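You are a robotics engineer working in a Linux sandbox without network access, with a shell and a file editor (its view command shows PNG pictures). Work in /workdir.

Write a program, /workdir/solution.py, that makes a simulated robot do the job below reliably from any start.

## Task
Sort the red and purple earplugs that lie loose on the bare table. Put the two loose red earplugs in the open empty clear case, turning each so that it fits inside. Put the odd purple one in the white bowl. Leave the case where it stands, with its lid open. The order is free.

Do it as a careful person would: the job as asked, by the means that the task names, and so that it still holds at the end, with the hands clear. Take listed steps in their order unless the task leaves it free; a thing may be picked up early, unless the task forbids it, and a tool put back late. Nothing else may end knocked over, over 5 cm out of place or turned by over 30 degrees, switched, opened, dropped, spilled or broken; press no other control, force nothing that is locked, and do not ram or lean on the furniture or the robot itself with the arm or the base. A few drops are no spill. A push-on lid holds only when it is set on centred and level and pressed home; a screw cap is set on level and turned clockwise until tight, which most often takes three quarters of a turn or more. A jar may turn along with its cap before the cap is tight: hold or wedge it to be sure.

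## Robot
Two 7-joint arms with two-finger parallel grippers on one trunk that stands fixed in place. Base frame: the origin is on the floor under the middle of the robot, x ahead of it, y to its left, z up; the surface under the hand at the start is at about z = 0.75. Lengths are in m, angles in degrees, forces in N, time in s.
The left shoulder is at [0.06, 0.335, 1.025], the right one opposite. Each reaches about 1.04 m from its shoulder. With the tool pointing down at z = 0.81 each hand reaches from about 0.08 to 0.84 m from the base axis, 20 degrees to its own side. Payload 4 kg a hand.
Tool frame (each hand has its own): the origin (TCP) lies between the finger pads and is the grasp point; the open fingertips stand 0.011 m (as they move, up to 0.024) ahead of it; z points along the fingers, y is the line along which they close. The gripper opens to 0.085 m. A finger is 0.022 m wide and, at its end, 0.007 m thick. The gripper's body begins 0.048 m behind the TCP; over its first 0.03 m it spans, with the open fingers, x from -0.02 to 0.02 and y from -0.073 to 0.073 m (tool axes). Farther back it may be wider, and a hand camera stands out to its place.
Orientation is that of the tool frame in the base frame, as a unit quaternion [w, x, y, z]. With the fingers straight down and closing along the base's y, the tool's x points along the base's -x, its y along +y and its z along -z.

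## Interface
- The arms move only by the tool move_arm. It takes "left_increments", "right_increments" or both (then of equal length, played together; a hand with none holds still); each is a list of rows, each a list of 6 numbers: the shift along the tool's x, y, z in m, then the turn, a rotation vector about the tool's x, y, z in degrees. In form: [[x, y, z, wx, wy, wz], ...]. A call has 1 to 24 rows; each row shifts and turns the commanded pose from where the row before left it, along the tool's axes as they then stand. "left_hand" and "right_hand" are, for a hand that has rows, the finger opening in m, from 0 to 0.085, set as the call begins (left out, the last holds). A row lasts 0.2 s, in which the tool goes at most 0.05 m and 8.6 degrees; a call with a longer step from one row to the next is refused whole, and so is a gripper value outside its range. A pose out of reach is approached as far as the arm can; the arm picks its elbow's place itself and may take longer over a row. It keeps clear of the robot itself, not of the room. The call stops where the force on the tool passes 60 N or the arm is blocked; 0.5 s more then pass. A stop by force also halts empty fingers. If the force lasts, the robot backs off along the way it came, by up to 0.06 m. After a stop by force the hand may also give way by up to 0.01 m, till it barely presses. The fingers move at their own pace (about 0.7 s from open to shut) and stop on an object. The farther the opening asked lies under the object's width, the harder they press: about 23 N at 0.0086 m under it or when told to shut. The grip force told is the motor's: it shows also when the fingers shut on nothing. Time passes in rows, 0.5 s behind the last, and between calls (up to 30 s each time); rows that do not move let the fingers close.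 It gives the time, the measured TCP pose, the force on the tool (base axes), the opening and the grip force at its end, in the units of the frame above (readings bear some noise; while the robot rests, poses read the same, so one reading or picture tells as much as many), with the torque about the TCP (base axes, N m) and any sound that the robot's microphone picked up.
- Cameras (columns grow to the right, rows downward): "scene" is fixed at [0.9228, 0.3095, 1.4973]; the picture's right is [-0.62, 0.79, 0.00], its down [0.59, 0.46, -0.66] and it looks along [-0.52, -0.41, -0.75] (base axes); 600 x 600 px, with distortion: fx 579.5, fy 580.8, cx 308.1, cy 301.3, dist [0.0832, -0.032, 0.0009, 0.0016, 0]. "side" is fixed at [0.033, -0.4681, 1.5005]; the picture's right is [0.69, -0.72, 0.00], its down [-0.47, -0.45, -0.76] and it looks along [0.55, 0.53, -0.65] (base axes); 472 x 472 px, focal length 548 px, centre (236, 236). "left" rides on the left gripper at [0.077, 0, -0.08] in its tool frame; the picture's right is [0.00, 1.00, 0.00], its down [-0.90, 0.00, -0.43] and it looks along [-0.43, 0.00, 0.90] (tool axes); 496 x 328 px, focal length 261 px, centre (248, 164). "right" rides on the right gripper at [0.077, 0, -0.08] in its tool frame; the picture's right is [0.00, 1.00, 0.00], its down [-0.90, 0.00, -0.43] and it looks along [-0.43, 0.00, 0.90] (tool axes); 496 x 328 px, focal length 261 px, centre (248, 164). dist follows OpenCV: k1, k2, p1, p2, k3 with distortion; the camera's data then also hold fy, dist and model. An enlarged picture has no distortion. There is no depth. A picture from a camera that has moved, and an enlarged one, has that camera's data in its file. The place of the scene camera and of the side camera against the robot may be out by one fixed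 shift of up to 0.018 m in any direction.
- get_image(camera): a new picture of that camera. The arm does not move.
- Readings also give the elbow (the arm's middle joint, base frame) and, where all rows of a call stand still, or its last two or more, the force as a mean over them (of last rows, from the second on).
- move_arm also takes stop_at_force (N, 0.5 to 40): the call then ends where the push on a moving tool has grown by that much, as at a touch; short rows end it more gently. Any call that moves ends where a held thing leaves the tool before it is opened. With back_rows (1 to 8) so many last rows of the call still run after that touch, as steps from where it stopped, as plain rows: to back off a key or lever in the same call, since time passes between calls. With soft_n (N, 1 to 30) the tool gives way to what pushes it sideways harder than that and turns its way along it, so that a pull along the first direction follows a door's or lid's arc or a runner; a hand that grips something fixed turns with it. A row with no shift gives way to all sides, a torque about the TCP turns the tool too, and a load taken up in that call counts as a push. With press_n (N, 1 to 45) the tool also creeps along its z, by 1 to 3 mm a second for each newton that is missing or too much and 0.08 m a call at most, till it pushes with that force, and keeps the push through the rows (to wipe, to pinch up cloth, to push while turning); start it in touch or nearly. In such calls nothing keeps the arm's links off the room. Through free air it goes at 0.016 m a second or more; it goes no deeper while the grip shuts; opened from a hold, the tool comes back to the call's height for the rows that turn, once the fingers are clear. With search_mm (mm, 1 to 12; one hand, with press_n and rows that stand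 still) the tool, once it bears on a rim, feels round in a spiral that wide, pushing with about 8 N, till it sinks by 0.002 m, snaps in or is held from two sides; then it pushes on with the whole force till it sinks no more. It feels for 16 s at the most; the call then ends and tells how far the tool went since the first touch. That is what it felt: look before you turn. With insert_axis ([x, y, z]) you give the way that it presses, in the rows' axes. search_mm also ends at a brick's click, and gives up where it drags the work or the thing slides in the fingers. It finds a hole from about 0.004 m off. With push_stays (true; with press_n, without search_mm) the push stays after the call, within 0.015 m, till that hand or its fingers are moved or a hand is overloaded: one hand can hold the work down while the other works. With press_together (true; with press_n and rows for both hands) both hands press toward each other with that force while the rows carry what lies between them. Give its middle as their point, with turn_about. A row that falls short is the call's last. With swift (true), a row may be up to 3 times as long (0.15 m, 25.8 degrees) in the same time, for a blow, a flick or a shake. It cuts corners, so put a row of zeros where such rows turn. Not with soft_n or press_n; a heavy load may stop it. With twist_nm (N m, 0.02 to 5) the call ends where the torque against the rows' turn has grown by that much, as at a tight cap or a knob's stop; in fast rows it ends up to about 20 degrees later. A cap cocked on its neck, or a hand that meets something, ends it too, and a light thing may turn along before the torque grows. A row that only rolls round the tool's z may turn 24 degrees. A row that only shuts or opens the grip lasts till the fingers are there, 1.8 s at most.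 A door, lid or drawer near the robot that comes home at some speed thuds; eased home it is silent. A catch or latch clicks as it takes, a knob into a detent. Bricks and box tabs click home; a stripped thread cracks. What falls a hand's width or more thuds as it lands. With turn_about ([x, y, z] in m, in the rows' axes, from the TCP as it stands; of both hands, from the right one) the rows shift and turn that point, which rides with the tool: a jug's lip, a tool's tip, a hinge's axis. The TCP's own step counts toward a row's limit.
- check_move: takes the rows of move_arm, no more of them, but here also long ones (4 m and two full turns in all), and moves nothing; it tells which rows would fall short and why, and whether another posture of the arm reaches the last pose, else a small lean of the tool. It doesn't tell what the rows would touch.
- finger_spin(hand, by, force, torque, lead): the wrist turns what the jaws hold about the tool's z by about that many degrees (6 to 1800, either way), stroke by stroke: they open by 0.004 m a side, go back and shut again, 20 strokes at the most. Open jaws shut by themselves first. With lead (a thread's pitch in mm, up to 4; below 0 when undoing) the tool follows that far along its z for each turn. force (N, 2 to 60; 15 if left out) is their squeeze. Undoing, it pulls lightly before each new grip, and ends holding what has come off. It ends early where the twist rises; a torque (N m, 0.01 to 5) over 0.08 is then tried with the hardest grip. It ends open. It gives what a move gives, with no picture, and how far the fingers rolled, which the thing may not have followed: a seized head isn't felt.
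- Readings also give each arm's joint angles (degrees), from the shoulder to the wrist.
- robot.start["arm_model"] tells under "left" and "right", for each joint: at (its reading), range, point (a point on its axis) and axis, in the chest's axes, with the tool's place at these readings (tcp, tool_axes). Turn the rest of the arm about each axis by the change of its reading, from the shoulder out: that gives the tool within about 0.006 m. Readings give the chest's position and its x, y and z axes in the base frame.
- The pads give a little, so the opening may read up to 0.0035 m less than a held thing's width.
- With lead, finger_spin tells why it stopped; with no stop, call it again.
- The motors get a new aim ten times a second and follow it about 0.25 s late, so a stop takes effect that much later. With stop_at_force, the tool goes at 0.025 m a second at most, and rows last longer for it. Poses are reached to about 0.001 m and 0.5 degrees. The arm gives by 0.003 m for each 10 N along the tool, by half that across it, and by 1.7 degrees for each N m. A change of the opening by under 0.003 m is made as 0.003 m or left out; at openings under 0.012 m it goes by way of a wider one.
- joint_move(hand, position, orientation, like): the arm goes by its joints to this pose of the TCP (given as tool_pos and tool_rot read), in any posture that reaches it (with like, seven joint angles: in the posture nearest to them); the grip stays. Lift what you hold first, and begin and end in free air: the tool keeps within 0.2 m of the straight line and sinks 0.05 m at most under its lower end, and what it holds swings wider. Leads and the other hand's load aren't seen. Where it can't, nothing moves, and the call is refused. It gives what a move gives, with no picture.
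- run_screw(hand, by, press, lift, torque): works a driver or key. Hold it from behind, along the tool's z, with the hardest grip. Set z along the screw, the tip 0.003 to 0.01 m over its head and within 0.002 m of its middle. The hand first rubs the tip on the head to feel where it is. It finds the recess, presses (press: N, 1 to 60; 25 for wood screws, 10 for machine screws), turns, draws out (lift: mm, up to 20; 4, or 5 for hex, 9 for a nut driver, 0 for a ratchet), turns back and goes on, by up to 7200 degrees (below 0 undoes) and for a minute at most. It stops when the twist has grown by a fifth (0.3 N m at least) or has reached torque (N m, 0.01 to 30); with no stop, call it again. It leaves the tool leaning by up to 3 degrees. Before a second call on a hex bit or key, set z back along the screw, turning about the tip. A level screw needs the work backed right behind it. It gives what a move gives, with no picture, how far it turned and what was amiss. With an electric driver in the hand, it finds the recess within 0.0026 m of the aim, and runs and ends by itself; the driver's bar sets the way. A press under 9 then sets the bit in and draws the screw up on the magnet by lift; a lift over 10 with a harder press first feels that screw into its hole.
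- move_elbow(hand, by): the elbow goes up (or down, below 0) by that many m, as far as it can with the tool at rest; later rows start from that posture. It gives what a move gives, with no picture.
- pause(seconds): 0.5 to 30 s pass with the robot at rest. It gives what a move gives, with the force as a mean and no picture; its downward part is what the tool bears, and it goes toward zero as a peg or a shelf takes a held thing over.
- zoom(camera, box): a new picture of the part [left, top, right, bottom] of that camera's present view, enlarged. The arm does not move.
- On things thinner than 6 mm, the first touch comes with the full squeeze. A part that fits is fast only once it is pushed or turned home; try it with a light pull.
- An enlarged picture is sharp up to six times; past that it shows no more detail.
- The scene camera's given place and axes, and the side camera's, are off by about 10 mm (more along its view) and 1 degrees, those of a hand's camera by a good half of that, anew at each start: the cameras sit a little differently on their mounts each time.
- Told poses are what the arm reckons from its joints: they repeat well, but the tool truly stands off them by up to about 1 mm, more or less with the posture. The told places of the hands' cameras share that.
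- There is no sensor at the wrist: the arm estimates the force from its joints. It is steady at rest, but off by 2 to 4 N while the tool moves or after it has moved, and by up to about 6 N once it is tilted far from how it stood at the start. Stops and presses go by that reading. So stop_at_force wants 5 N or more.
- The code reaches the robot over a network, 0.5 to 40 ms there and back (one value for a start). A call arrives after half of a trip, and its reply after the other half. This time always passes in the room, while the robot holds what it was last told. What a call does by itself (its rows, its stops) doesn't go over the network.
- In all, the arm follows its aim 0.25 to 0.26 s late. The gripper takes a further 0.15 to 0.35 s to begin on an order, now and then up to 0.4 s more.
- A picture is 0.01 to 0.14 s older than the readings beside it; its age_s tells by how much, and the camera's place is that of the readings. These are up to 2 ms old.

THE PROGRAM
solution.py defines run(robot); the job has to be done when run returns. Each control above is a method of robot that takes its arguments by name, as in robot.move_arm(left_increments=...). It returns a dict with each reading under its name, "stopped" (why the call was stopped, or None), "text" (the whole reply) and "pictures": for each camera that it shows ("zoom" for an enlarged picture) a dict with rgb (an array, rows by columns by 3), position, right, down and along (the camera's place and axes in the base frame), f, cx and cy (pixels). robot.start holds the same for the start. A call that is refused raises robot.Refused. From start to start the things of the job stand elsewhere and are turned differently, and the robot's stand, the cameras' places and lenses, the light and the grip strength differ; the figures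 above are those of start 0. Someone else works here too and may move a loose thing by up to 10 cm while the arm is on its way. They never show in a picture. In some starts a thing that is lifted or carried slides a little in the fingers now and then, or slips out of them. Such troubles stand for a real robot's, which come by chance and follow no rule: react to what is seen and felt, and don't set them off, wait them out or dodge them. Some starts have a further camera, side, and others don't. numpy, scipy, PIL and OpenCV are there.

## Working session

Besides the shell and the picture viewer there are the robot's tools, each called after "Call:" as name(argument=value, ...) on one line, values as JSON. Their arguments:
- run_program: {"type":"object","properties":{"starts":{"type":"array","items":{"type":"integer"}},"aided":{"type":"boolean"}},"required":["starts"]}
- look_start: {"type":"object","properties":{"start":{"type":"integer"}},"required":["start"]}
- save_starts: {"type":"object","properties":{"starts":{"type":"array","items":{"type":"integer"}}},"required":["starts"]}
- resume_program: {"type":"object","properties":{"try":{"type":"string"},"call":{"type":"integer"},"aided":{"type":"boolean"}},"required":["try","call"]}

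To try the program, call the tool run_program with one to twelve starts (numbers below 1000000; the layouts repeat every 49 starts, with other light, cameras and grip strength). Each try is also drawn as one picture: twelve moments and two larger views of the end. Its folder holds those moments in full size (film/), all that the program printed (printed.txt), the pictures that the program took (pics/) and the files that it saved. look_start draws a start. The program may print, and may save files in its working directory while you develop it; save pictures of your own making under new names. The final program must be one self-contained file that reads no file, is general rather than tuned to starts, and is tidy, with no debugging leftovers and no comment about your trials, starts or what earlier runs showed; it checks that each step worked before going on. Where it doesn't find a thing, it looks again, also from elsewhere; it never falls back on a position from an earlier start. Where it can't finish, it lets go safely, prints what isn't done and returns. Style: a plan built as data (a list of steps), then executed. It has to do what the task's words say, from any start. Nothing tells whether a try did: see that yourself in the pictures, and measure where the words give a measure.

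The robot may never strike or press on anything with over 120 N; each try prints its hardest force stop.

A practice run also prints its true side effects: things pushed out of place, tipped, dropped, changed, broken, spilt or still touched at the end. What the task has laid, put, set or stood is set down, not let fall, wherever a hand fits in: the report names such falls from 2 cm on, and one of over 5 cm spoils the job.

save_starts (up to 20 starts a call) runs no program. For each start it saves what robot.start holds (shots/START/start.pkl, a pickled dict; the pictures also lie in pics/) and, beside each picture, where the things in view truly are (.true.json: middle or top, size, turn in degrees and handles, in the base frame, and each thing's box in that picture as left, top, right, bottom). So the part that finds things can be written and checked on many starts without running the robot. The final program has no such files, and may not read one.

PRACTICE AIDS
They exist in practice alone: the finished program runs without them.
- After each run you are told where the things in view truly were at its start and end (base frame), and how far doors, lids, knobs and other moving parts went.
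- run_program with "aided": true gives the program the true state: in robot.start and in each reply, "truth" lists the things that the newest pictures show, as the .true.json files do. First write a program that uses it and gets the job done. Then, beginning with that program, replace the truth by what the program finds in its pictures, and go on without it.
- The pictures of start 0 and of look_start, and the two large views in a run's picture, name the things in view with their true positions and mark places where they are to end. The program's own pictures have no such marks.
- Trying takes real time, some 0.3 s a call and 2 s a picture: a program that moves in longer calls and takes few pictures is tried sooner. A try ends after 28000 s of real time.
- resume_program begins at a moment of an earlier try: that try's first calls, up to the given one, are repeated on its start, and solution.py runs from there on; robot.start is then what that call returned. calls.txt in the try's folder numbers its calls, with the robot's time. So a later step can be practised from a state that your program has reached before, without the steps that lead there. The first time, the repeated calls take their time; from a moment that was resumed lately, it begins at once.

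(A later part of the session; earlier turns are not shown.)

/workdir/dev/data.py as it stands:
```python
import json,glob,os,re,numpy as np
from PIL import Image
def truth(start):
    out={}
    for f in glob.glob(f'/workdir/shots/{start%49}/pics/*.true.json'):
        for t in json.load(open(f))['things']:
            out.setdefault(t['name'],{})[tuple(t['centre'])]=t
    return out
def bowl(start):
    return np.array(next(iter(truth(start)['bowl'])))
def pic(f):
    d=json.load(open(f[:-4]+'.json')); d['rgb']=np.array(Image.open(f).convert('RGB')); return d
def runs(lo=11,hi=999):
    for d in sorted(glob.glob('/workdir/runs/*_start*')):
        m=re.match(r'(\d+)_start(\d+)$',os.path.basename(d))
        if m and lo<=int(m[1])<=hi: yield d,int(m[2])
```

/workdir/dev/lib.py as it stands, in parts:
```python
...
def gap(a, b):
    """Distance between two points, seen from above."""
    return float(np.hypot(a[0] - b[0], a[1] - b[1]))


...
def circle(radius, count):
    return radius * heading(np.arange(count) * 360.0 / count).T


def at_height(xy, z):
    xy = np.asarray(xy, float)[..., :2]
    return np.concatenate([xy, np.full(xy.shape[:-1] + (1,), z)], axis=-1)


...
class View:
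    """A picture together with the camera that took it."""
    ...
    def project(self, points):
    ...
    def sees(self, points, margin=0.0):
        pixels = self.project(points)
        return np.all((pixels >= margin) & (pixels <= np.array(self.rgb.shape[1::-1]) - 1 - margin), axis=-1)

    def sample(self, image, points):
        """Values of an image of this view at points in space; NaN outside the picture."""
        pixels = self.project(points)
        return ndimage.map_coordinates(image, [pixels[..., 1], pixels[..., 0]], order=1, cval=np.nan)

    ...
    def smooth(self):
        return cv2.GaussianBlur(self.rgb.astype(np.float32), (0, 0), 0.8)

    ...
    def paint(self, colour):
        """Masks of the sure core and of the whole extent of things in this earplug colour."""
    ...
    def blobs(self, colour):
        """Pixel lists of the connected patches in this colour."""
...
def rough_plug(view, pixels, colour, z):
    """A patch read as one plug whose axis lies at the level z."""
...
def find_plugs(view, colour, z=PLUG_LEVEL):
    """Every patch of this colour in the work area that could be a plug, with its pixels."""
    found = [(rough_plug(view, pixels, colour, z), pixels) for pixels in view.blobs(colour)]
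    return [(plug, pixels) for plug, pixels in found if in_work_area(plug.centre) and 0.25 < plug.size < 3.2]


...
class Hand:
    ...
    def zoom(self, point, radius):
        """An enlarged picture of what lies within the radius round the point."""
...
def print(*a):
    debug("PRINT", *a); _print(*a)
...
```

View /workdir/dev/m.png

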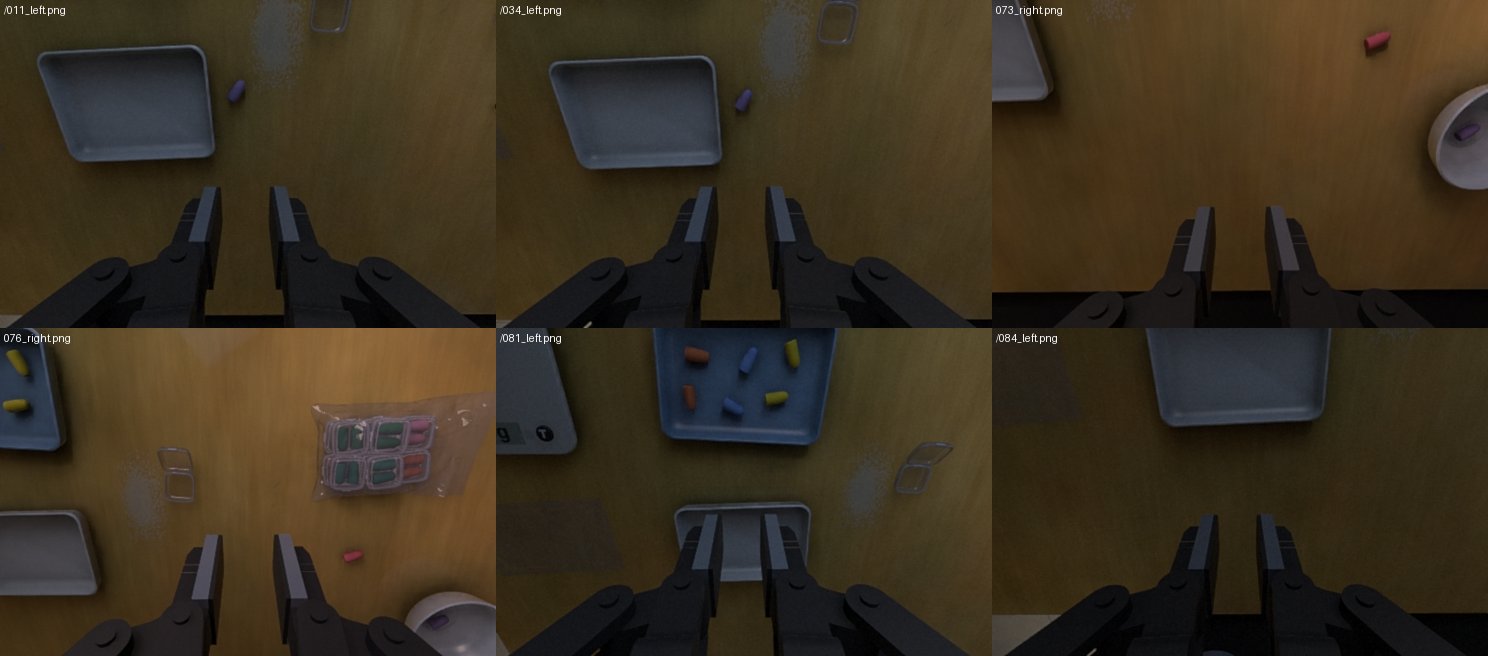

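```bash
cd /workdir && sed -n 12,26p runs/022_start5022/log.txt | cut -c1-200; python3 - <<'E'
import sys; sys.path.insert(0,'/workdir/dev')
from data import *
import lib as L
from PIL import ImageDraw
fs=sorted(glob.glob('runs/022_start5022/pics/*left.png')+glob.glob('runs/022_start5022/pics/*right.png'))[2:]
P=np.array([.486,-.262,.762]); ims=[]
for f in fs:
    v=L.View(pic(f))
    if v.sees(P,40) and abs(v.project(P)[0]-248)<100 and int(os.path.basename(f)[:3])>53:
        x,y=v.project(P).astype(int); core,ext=v.paint('purple')
        r=[(round(p.doubt,2),round(p.bare,2),round(p.vivid,2),round(p.size,2)) for p in (L.rough_plug(v,px,'purple',.762) for px in v.blobs('purple')) if L.gap(p.centre,P)<.05]
        print(f[-13:],r)
        im=v.rgb[y-40:y+40,x-50:x+50].astype(float)*2; m=np.dstack([core,ext,ext])[y-40:y+40,x-50:x+50]*200
        ims.append(np.vstack([im,m]))
Image.fromarray(np.clip(np.hstack(ims[:5]),0,255).astype(np.uint8)).resize((300*len(ims[:5]),480),0).save('dev/m.png')
E
```

```text
[43 t83 c11] release Pose([ 488.3 -266.4  764.3] yaw -54 lean [ 3. -5.]) [ 0.513 -0.369  0.28 ] 0.0095 None
[47 t89 c11] bowl [ 0.488 -0.266  0.756] 0.9563
[47 t89 c11] in bowl [] []
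[55 t101 c11] leads {red: [[ 0.572 -0.159  0.755], [0.881 0.1   0.755]], purple: [[ 0.467 -0.29   0.755]], case: [[0.672 0.06  0.761], [0.722 0.037 0.761]], bowl: [[ 0.488 -0.266  0.756]]}
[89 t158 c12] PRINT the purple earplug in the white bowl: no loose purple earplug is to be seen
[91 t162 c12] bowl [ 0.488 -0.266  0.756] 0.9955
[91 t162 c12] in bowl [Plug(p [ 485.8 -261.8  762. ] yaw 126 pitch 0 doubt 2.0)] [0]
[95 t172 c12] found [Plug(r [ 580.6 -135.9  755.5] yaw 112 pitch 0 doubt 0.0)]
[99 t181 c14] case guesses [Case([672.2  74. ] yaw -3.8 s 0.050), Case([672.  74.] yaw -94.8 s 0.028), Case([671.9  74. ] yaw 85.2 s 0.026)]
[103 t188 c17] case Case([671.3  74.4] yaw -3.6 s 0.202) Case([671.3  74.5] yaw -4.4 s 0.206) [0.11, 0.2, 0.21, 0.34]
[110 t202 c18] plugs red [1.18 1.14] misfit 0.12 [Plug(r [ 579.6 -140.9  754.6] yaw -66 pitch 7 doubt 0.0)] top [-2.4]
[110 t202 c18] grip Grip(Pose([ 579.6 -140.9  751.7] yaw -66 lean [0. 0.]) open 0.022 held Plug(r [ 0.   0.  -3.8] yaw 0 pitch 0 doubt 0.0) sq True cost 0.9) plug Plug(r [ 579.6 -140.9  755.5] yaw -66
[114 t209 c18] last look [0.075 0.084 0.   ]
[116 t214 c18] at grip [ 0.092 -0.317  0.3  ] None
[117 t215 c18] shut 0.007 0.0091 5.1
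/059_left.png [(np.float64(2.12), 0.0, 0.68, 2.05)]
064_right.png [(np.float64(3.29), 0.0, 0.48, 2.4)]
071_right.png [(np.float64(3.24), 0.0, 0.48, 2.38)]
089_right.png [(np.float64(4.32), 0.0, 0.37, 2.96)]
091_right.png [(np.float64(5.78), 0.0, 0.27, 4.19)]
/112_left.png [(np.float64(2.07), 0.0, 0.71, 2.02)]
117_right.png [(np.float64(6.62), 0.0, 0.2, 5.03)]
/130_left.png [(np.float64(3.83), 0.0, 0.48, 2.89)]
/238_left.png [(np.float64(1.98), 0.0, 0.73, 1.96)]
```

View /workdir/dev/m.png

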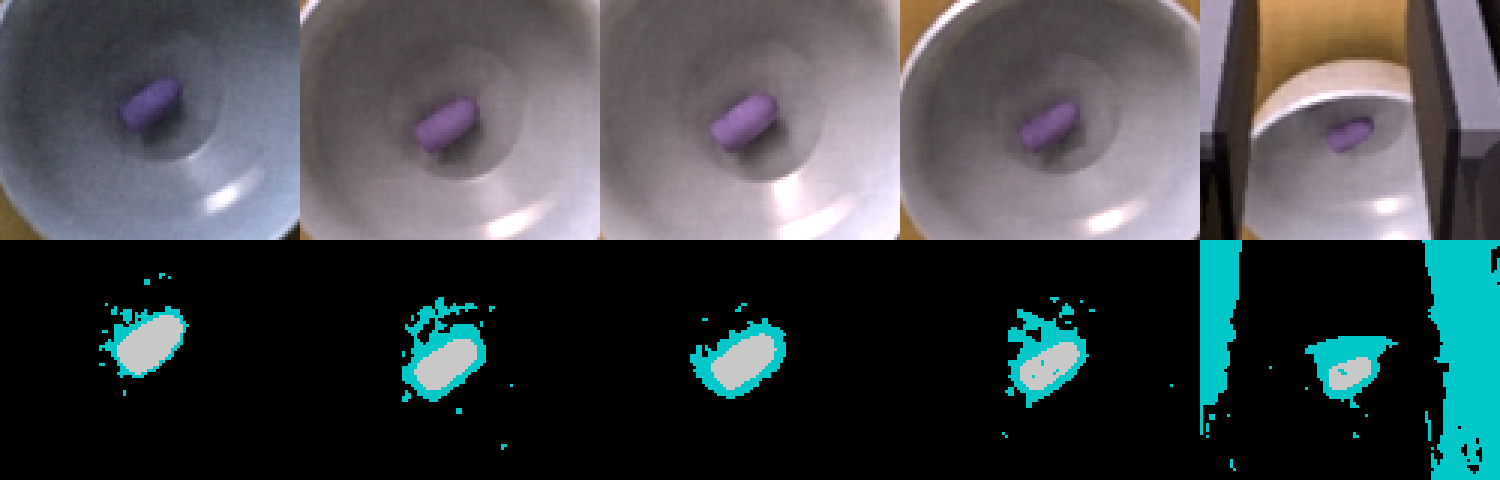

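```bash
cd /workdir && cat > dev/t28.py <<'E'
import sys,pickle; sys.path.insert(0,'/workdir/dev')
from data import *
import lib as L, cv2
from multiprocessing import Pool
cv2.setNumThreads(1)
def med(v,m): return [float(np.median(c[m])) for c in v.chroma] if m.sum()>20 else [np.nan]*2
def one(a):
    dd,s=a; out=[]
    for cam in ('left','right','scene','side'):
        fs=sorted(glob.glob(dd+f'/pics/*_{cam}.png'))
        if len(fs)<2: continue
        r={k:[] for k in ('wood','finger','red','purple','bowl')}
        v0=L.View(pic(fs[0])); red,blue=v0.chroma
        o={'wood0':med(v0,(blue<-.3)&(v0.smooth[...,1]>15))}
        m=np.zeros(red.shape,bool); m[235:]=True
        o['finger0']=med(v0,m&(blue>-.15)&(v0.smooth[...,1]>10)&(v0.smooth[...,1]<70))
        for f in fs[1:7]:
            v=L.View(pic(f)); red,blue=v.chroma
            if v.position[2]<1.0: continue
            r['wood'].append(med(v,(blue<-.3)&(v.smooth[...,1]>15)))
            m=np.zeros(red.shape,bool); m[200:,170:326]=True
            r['finger'].append(med(v,m&(blue>-.15)&(v.smooth[...,1]>10)))
            for c in ('red','purple'):
                for p,px in L.find_plugs(v,c):
                    if p.doubt<1 and p.bare>.5:
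                        m=np.zeros(red.shape,np.uint8); m[px[:,1],px[:,0]]=1
                        m=cv2.erode(m,np.ones((5,5) if cam in('left','right') else (3,3),np.uint8))>0
                        r[c].append(med(v,m))
            P=L.at_height(bowl(s)[:2]+L.circle(0.035,40),L.BOWL_RIM)
            if v.sees(P).all() and (cam in('scene','side') or v.project(P)[:,1].max()<185): r['bowl'].append([float(np.median(v.sample(c,P))) for c in v.chroma])
        o.update({k:np.nanmedian(x,axis=0) if len(x) else [np.nan]*2 for k,x in r.items()}); o['id']=(s,cam); out.append(o)
    return out
if __name__=='__main__':
    import warnings; warnings.simplefilter('ignore')
    rs=list({s:(d,s) for d,s in runs(11)}.values())
    with Pool(2) as p: res=sum(p.map(one,rs,1),[])
    pickle.dump(res,open('/workdir/dev/t28.pkl','wb'))
    for cams in (('left','right'),('scene',),('side',)):
        R=[o for o in res if o['id'][1] in cams]; A={k:np.array([o[k] for o in R],float) for k in R[0] if k!='id'}
        print(cams,len(R))
        for k,x in A.items():
            print('  %-8s n=%3d'%(k,np.isfinite(x[:,0]).sum()),'min',np.nanmin(x,0).round(2),'med',np.nanmedian(x,0).round(2),'max',np.nanmax(x,0).round(2),'sd',np.nanstd(x,0).round(3),' sd after',{j:np.nanstd(x-A[j],0).round(3).tolist() for j in ('wood0','wood','finger0','finger') if j!=k} if k in('red','purple','bowl') else '')
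E
time python3 dev/t28.py 2>&1 | grep -v Warn
```

```text
('left', 'right') 99
  wood0    n= 99 min [ 0.08 -0.73] med [ 0.15 -0.58] max [ 0.31 -0.51] sd [0.042 0.041]  sd after 
  finger0  n= 99 min [-0.15 -0.07] med [-0.04  0.02] max [0.18 0.11] sd [0.049 0.041]  sd after 
  wood     n= 99 min [ 0.08 -0.67] med [ 0.15 -0.57] max [ 0.32 -0.49] sd [0.044 0.039]  sd after 
  finger   n= 99 min [-0.13 -0.02] med [-0.05  0.08] max [0.16 0.18] sd [0.046 0.04 ]  sd after 
  red      n= 94 min [0.57 0.1 ] med [0.68 0.18] max [0.87 0.24] sd [0.056 0.034]  sd after {'wood0': [0.034, 0.027], 'wood': [0.028, 0.019], 'finger0': [0.056, 0.045], 'finger': [0.034, 0.024]}
  purple   n= 73 min [-0.04  0.36] med [0.05 0.44] max [0.16 0.51] sd [0.05  0.031]  sd after {'wood0': [0.031, 0.031], 'wood': [0.029, 0.023], 'finger0': [0.058, 0.043], 'finger': [0.035, 0.025]}
  bowl     n= 75 min [-0.21 -0.  ] med [-0.08  0.09] max [0.08 0.16] sd [0.046 0.036]  sd after {'wood0': [0.024, 0.026], 'wood': [0.024, 0.017], 'finger0': [0.05, 0.045], 'finger': [0.029, 0.026]}
('scene',) 67
  wood0    n= 67 min [ 0.03 -0.67] med [ 0.14 -0.55] max [ 0.29 -0.45] sd [0.048 0.044]  sd after 
  finger0  n= 67 min [-0.4  -0.05] med [-0.09  0.09] max [0.08 0.31] sd [0.095 0.071]  sd after 
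  wood     n= 67 min [ 0.03 -0.67] med [ 0.14 -0.55] max [ 0.29 -0.45] sd [0.048 0.044]  sd after 
  finger   n= 67 min [-0.37 -0.04] med [-0.09  0.1 ] max [0.11 0.35] sd [0.086 0.067]  sd after 
  red      n= 67 min [0.52 0.03] med [0.64 0.16] max [0.82 0.24] sd [0.054 0.045]  sd after {'wood0': [0.021, 0.019], 'wood': [0.021, 0.02], 'finger0': [0.075, 0.062], 'finger': [0.077, 0.067]}
  purple   n= 63 min [-0.07  0.35] med [0.05 0.42] max [0.22 0.52] sd [0.057 0.037]  sd after {'wood0': [0.031, 0.023], 'wood': [0.031, 0.023], 'finger0': [0.078, 0.064], 'finger': [0.084, 0.065]}
  bowl     n= 67 min [-0.25 -0.55] med [-0.09  0.1 ] max [0.19 0.19] sd [0.069 0.097]  sd after {'wood0': [0.044, 0.084], 'wood': [0.043, 0.084], 'finger0': [0.09, 0.102], 'finger': [0.092, 0.109]}
('side',) 67
  wood0    n= 67 min [ 0.06 -0.64] med [ 0.14 -0.56] max [ 0.24 -0.44] sd [0.037 0.038]  sd after 
  finger0  n= 67 min [-0.35 -0.04] med [-0.11  0.11] max [0.03 0.38] sd [0.086 0.08 ]  sd after 
  wood     n= 67 min [ 0.06 -0.64] med [ 0.14 -0.56] max [ 0.24 -0.44] sd [0.037 0.038]  sd after 
  finger   n= 67 min [-0.18 -0.08] med [-0.09  0.09] max [0.03 0.16] sd [0.052 0.052]  sd after 
  red      n= 54 min [0.53 0.01] med [0.64 0.15] max [0.75 0.26] sd [0.044 0.047]  sd after {'wood0': [0.038, 0.036], 'wood': [0.038, 0.035], 'finger0': [0.079, 0.074], 'finger': [0.051, 0.053]}
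  purple   n= 49 min [-0.04  0.33] med [0.05 0.4 ] max [0.17 0.5 ] sd [0.051 0.039]  sd after {'wood0': [0.034, 0.028], 'wood': [0.034, 0.028], 'finger0': [0.09, 0.069], 'finger': [0.054, 0.051]}
  bowl     n= 67 min [-0.2  -0.13] med [-0.09  0.09] max [0.05 0.2 ] sd [0.048 0.049]  sd after {'wood0': [0.031, 0.042], 'wood': [0.03, 0.043], 'finger0': [0.084, 0.08], 'finger': [0.047, 0.048]}
real	0m32.450s
user	0m58.642s
sys	0m2.004s
```

```bash
cd /workdir && grep -E "grip |shut|PRINT|release|found" runs/022_start5378/log.txt | cut -c1-215 | head -40; python3 - <<'E'
import sys; sys.path.insert(0,'/workdir/dev')
from data import *
from PIL import ImageDraw
import pickle
fs=sorted(glob.glob('runs/022_start5138/pics/*zoom.png'))
fs=[f for f in fs if 135<=int(os.path.basename(f)[:3])<=160][:8]
W=Image.new('RGB',(372*4,246*2))
for i,f in enumerate(fs):
    im=Image.open(f).convert('RGB').resize((372,246)); ImageDraw.Draw(im).text((4,4),f[-13:],fill='white'); W.paste(im,(372*(i%4),246*(i//4)))
W.save('dev/m.png')
E
```

```text
[8 t29 c9] found [Plug(p [742.4 272.5 755.5] yaw 115 pitch 0 doubt 0.0)]
[31 t62 c12] grip Grip(Pose([737.6 275.8 751.7] yaw -66 lean [0. 0.]) open 0.022 held Plug(p [ 0.   0.  -3.8] yaw -180 pitch 0 doubt 0.0) sq True cost 1.1) plug Plug(p [737.6 275.8 755.5] yaw 114 pitch 0 doubt 0.0)
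[36 t74 c12] at grip [-0.369  0.087  0.   ] None
[37 t75 c12] shut 0.007 0.0072 30.6
[38 t76 c12] PRINT the purple earplug in the white bowl: the left hand was stopped: stopped in row 4 (left hand): the held thing left the tool; the commanded pose is now the measured one
[45 t86 c12] found [Plug(p [738.7 273.6 755.5] yaw 116 pitch 0 doubt 0.0)]
[52 t96 c15] grip Grip(Pose([737.5 275.  751.7] yaw -65 lean [0. 0.]) open 0.022 held Plug(p [ 0.   0.  -3.8] yaw -180 pitch 0 doubt 0.0) sq True cost 1.1) plug Plug(p [737.5 275.  755.5] yaw 115 pitch 0 doubt 0.0)
[58 t109 c15] at grip [ 0.021 -0.12  -0.1  ] None
[59 t110 c15] shut 0.007 0.0088 7.6
[65 t122 c15] release Pose([586.  -72.  761.9] yaw -38 lean [0. 0.]) [-0.03   0.262  0.2  ] 0.0088 None
[71 t130 c16] found [Plug(r [886.3  74.  755.5] yaw 172 pitch 0 doubt 0.0), Plug(r [924.5 118.4 755.5] yaw 92 pitch 0 doubt 0.0)]
[78 t142 c21] grip Grip(Pose([932.1 120.  758.2] yaw 2 lean [36.  1.]) open 0.034 held Plug(r [-8.   0.  -2.5] yaw -90 pitch -0 doubt 0.0) sq False cost 17.8) plug Plug(r [924.1 119.7 755.5] yaw 92 pitch 0 doubt 0.0
[83 t153 c21] at grip [-0.989  0.171  0.802] None
[84 t156 c21] shut 0.02 0.0168 21.2
[85 t156 c21] PRINT the first red earplug in the case: the left hand was stopped: stopped in row 3 (left hand): the held thing left the tool; the commanded pose is now the measured one
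[90 t162 c21] found [Plug(r [886.5  74.8 755.5] yaw 172 pitch 0 doubt 0.0), Plug(r [924.9 119.2 755.5] yaw 92 pitch 0 doubt 0.0)]
[97 t173 c23] grip Grip(Pose([932.7 120.2 758.2] yaw 2 lean [36.  1.]) open 0.034 held Plug(r [-8.  -0.  -2.5] yaw -90 pitch -0 doubt 0.0) sq False cost 17.8) plug Plug(r [924.7 119.9 755.5] yaw 92 pitch 0 doubt 0.0
[102 t183 c24] at grip [ 0.565 -0.378  0.176] None
[103 t185 c24] shut 0.02 0.0195 0.4
[104 t186 c24] shut 0.0168 0.0163 0
[105 t188 c24] shut 0.0136 0.0136 0.1
[106 t189 c24] shut 0.0104 0.0109 0
[107 t190 c24] shut 0.007 0.0064 0
[107 t190 c24] PRINT the first red earplug in the case: the fingers closed beside the red earplug
[109 t193 c24] found [Plug(r [885.9  74.8 755.5] yaw 171 pitch 0 doubt 0.0), Plug(r [898.1 118.7 755.5] yaw -158 pitch 0 doubt 0.0)]
[122 t218 c31] grip Grip(Pose([900.8 119.4 757.7] yaw 17 lean [32. 10.]) open 0.023 held Plug(r [-4.5  0.  -0.3] yaw -180 pitch -33 doubt 0.0) sq True cost 8.3) plug Plug(r [896.9 118.2 755.5] yaw -156 pitch 0 doubt
[127 t227 c31] at grip [ 0.536 -0.57   0.562] None
[128 t229 c31] shut 0.007 0.0091 5.9
[137 t238 c31] release Pose([792.2 -34.4 768.4] yaw -19 lean [ 31. -11.]) [-0.171 -0.22  -0.265] 0.0091 None
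[145 t256 c37] found [Plug(r [886.7  74.8 755.5] yaw 172 pitch 0 doubt 0.0)]
[152 t266 c39] grip Grip(Pose([888.8  73.7 756.7] yaw -8 lean [27. -4.]) open 0.022 held Plug(r [-4.1  0.  -0.8] yaw -180 pitch -27 doubt 0.0) sq True cost 7.0) plug Plug(r [884.8  74.3 755.5] yaw 172 pitch 0 doubt 
[157 t276 c39] at grip [0.701 0.54  0.081] None
[158 t278 c39] shut 0.007 0.0091 4.8
[167 t287 c39] release Pose([796.6 -21.5 769.2] yaw -14 lean [26. -7.]) [ 0.209 -0.035 -0.409] 0.0091 None
[177 t311 c46] PRINT done: the purple earplug in the white bowl
[177 t311 c46] PRINT done: the first red earplug in the case
[177 t311 c46] PRINT done: the second red earplug in the case
[177 t311 c46] PRINT done: the purple earplug still in the white bowl
```

View /workdir/dev/m.png

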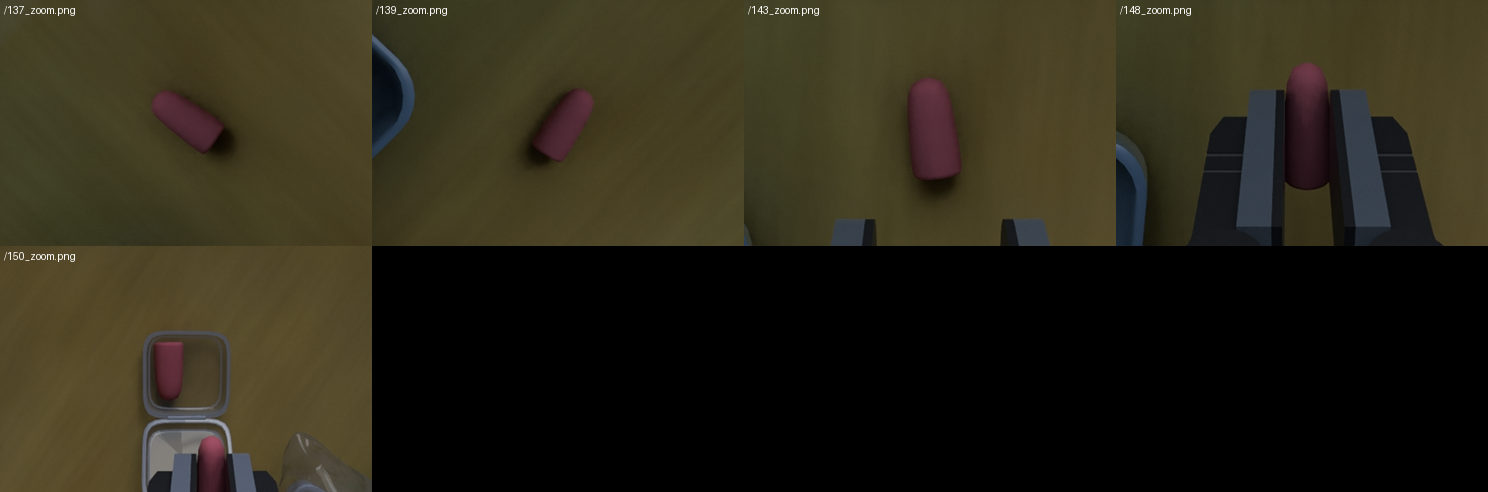

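```bash
cd /workdir; ls; wc -l dev/p*.py; cat dev/build.sh
```

```text
__pycache__
dev
log.txt
pics
runs
shots
solution.py
start0
   35 dev/p0_debug.py
  473 dev/p1_see.py
  237 dev/p2_hand.py
  626 dev/p3_job.py
 1371 total
#!/bin/bash
cd /workdir
if [ "$1" = final ]; then
  cat dev/p1_see.py dev/p2_hand.py dev/p3_job.py | grep -vE '^\s*(debug|keep)\(' > solution.py
else
  cat dev/p1_see.py dev/p2_hand.py dev/p3_job.py dev/p0_debug.py $1 > solution.py
fi
cp solution.py dev/lib.py; python3 -m py_compile solution.py; python3 -m pyflakes solution.py 2>/dev/null; wc -l solution.py
```

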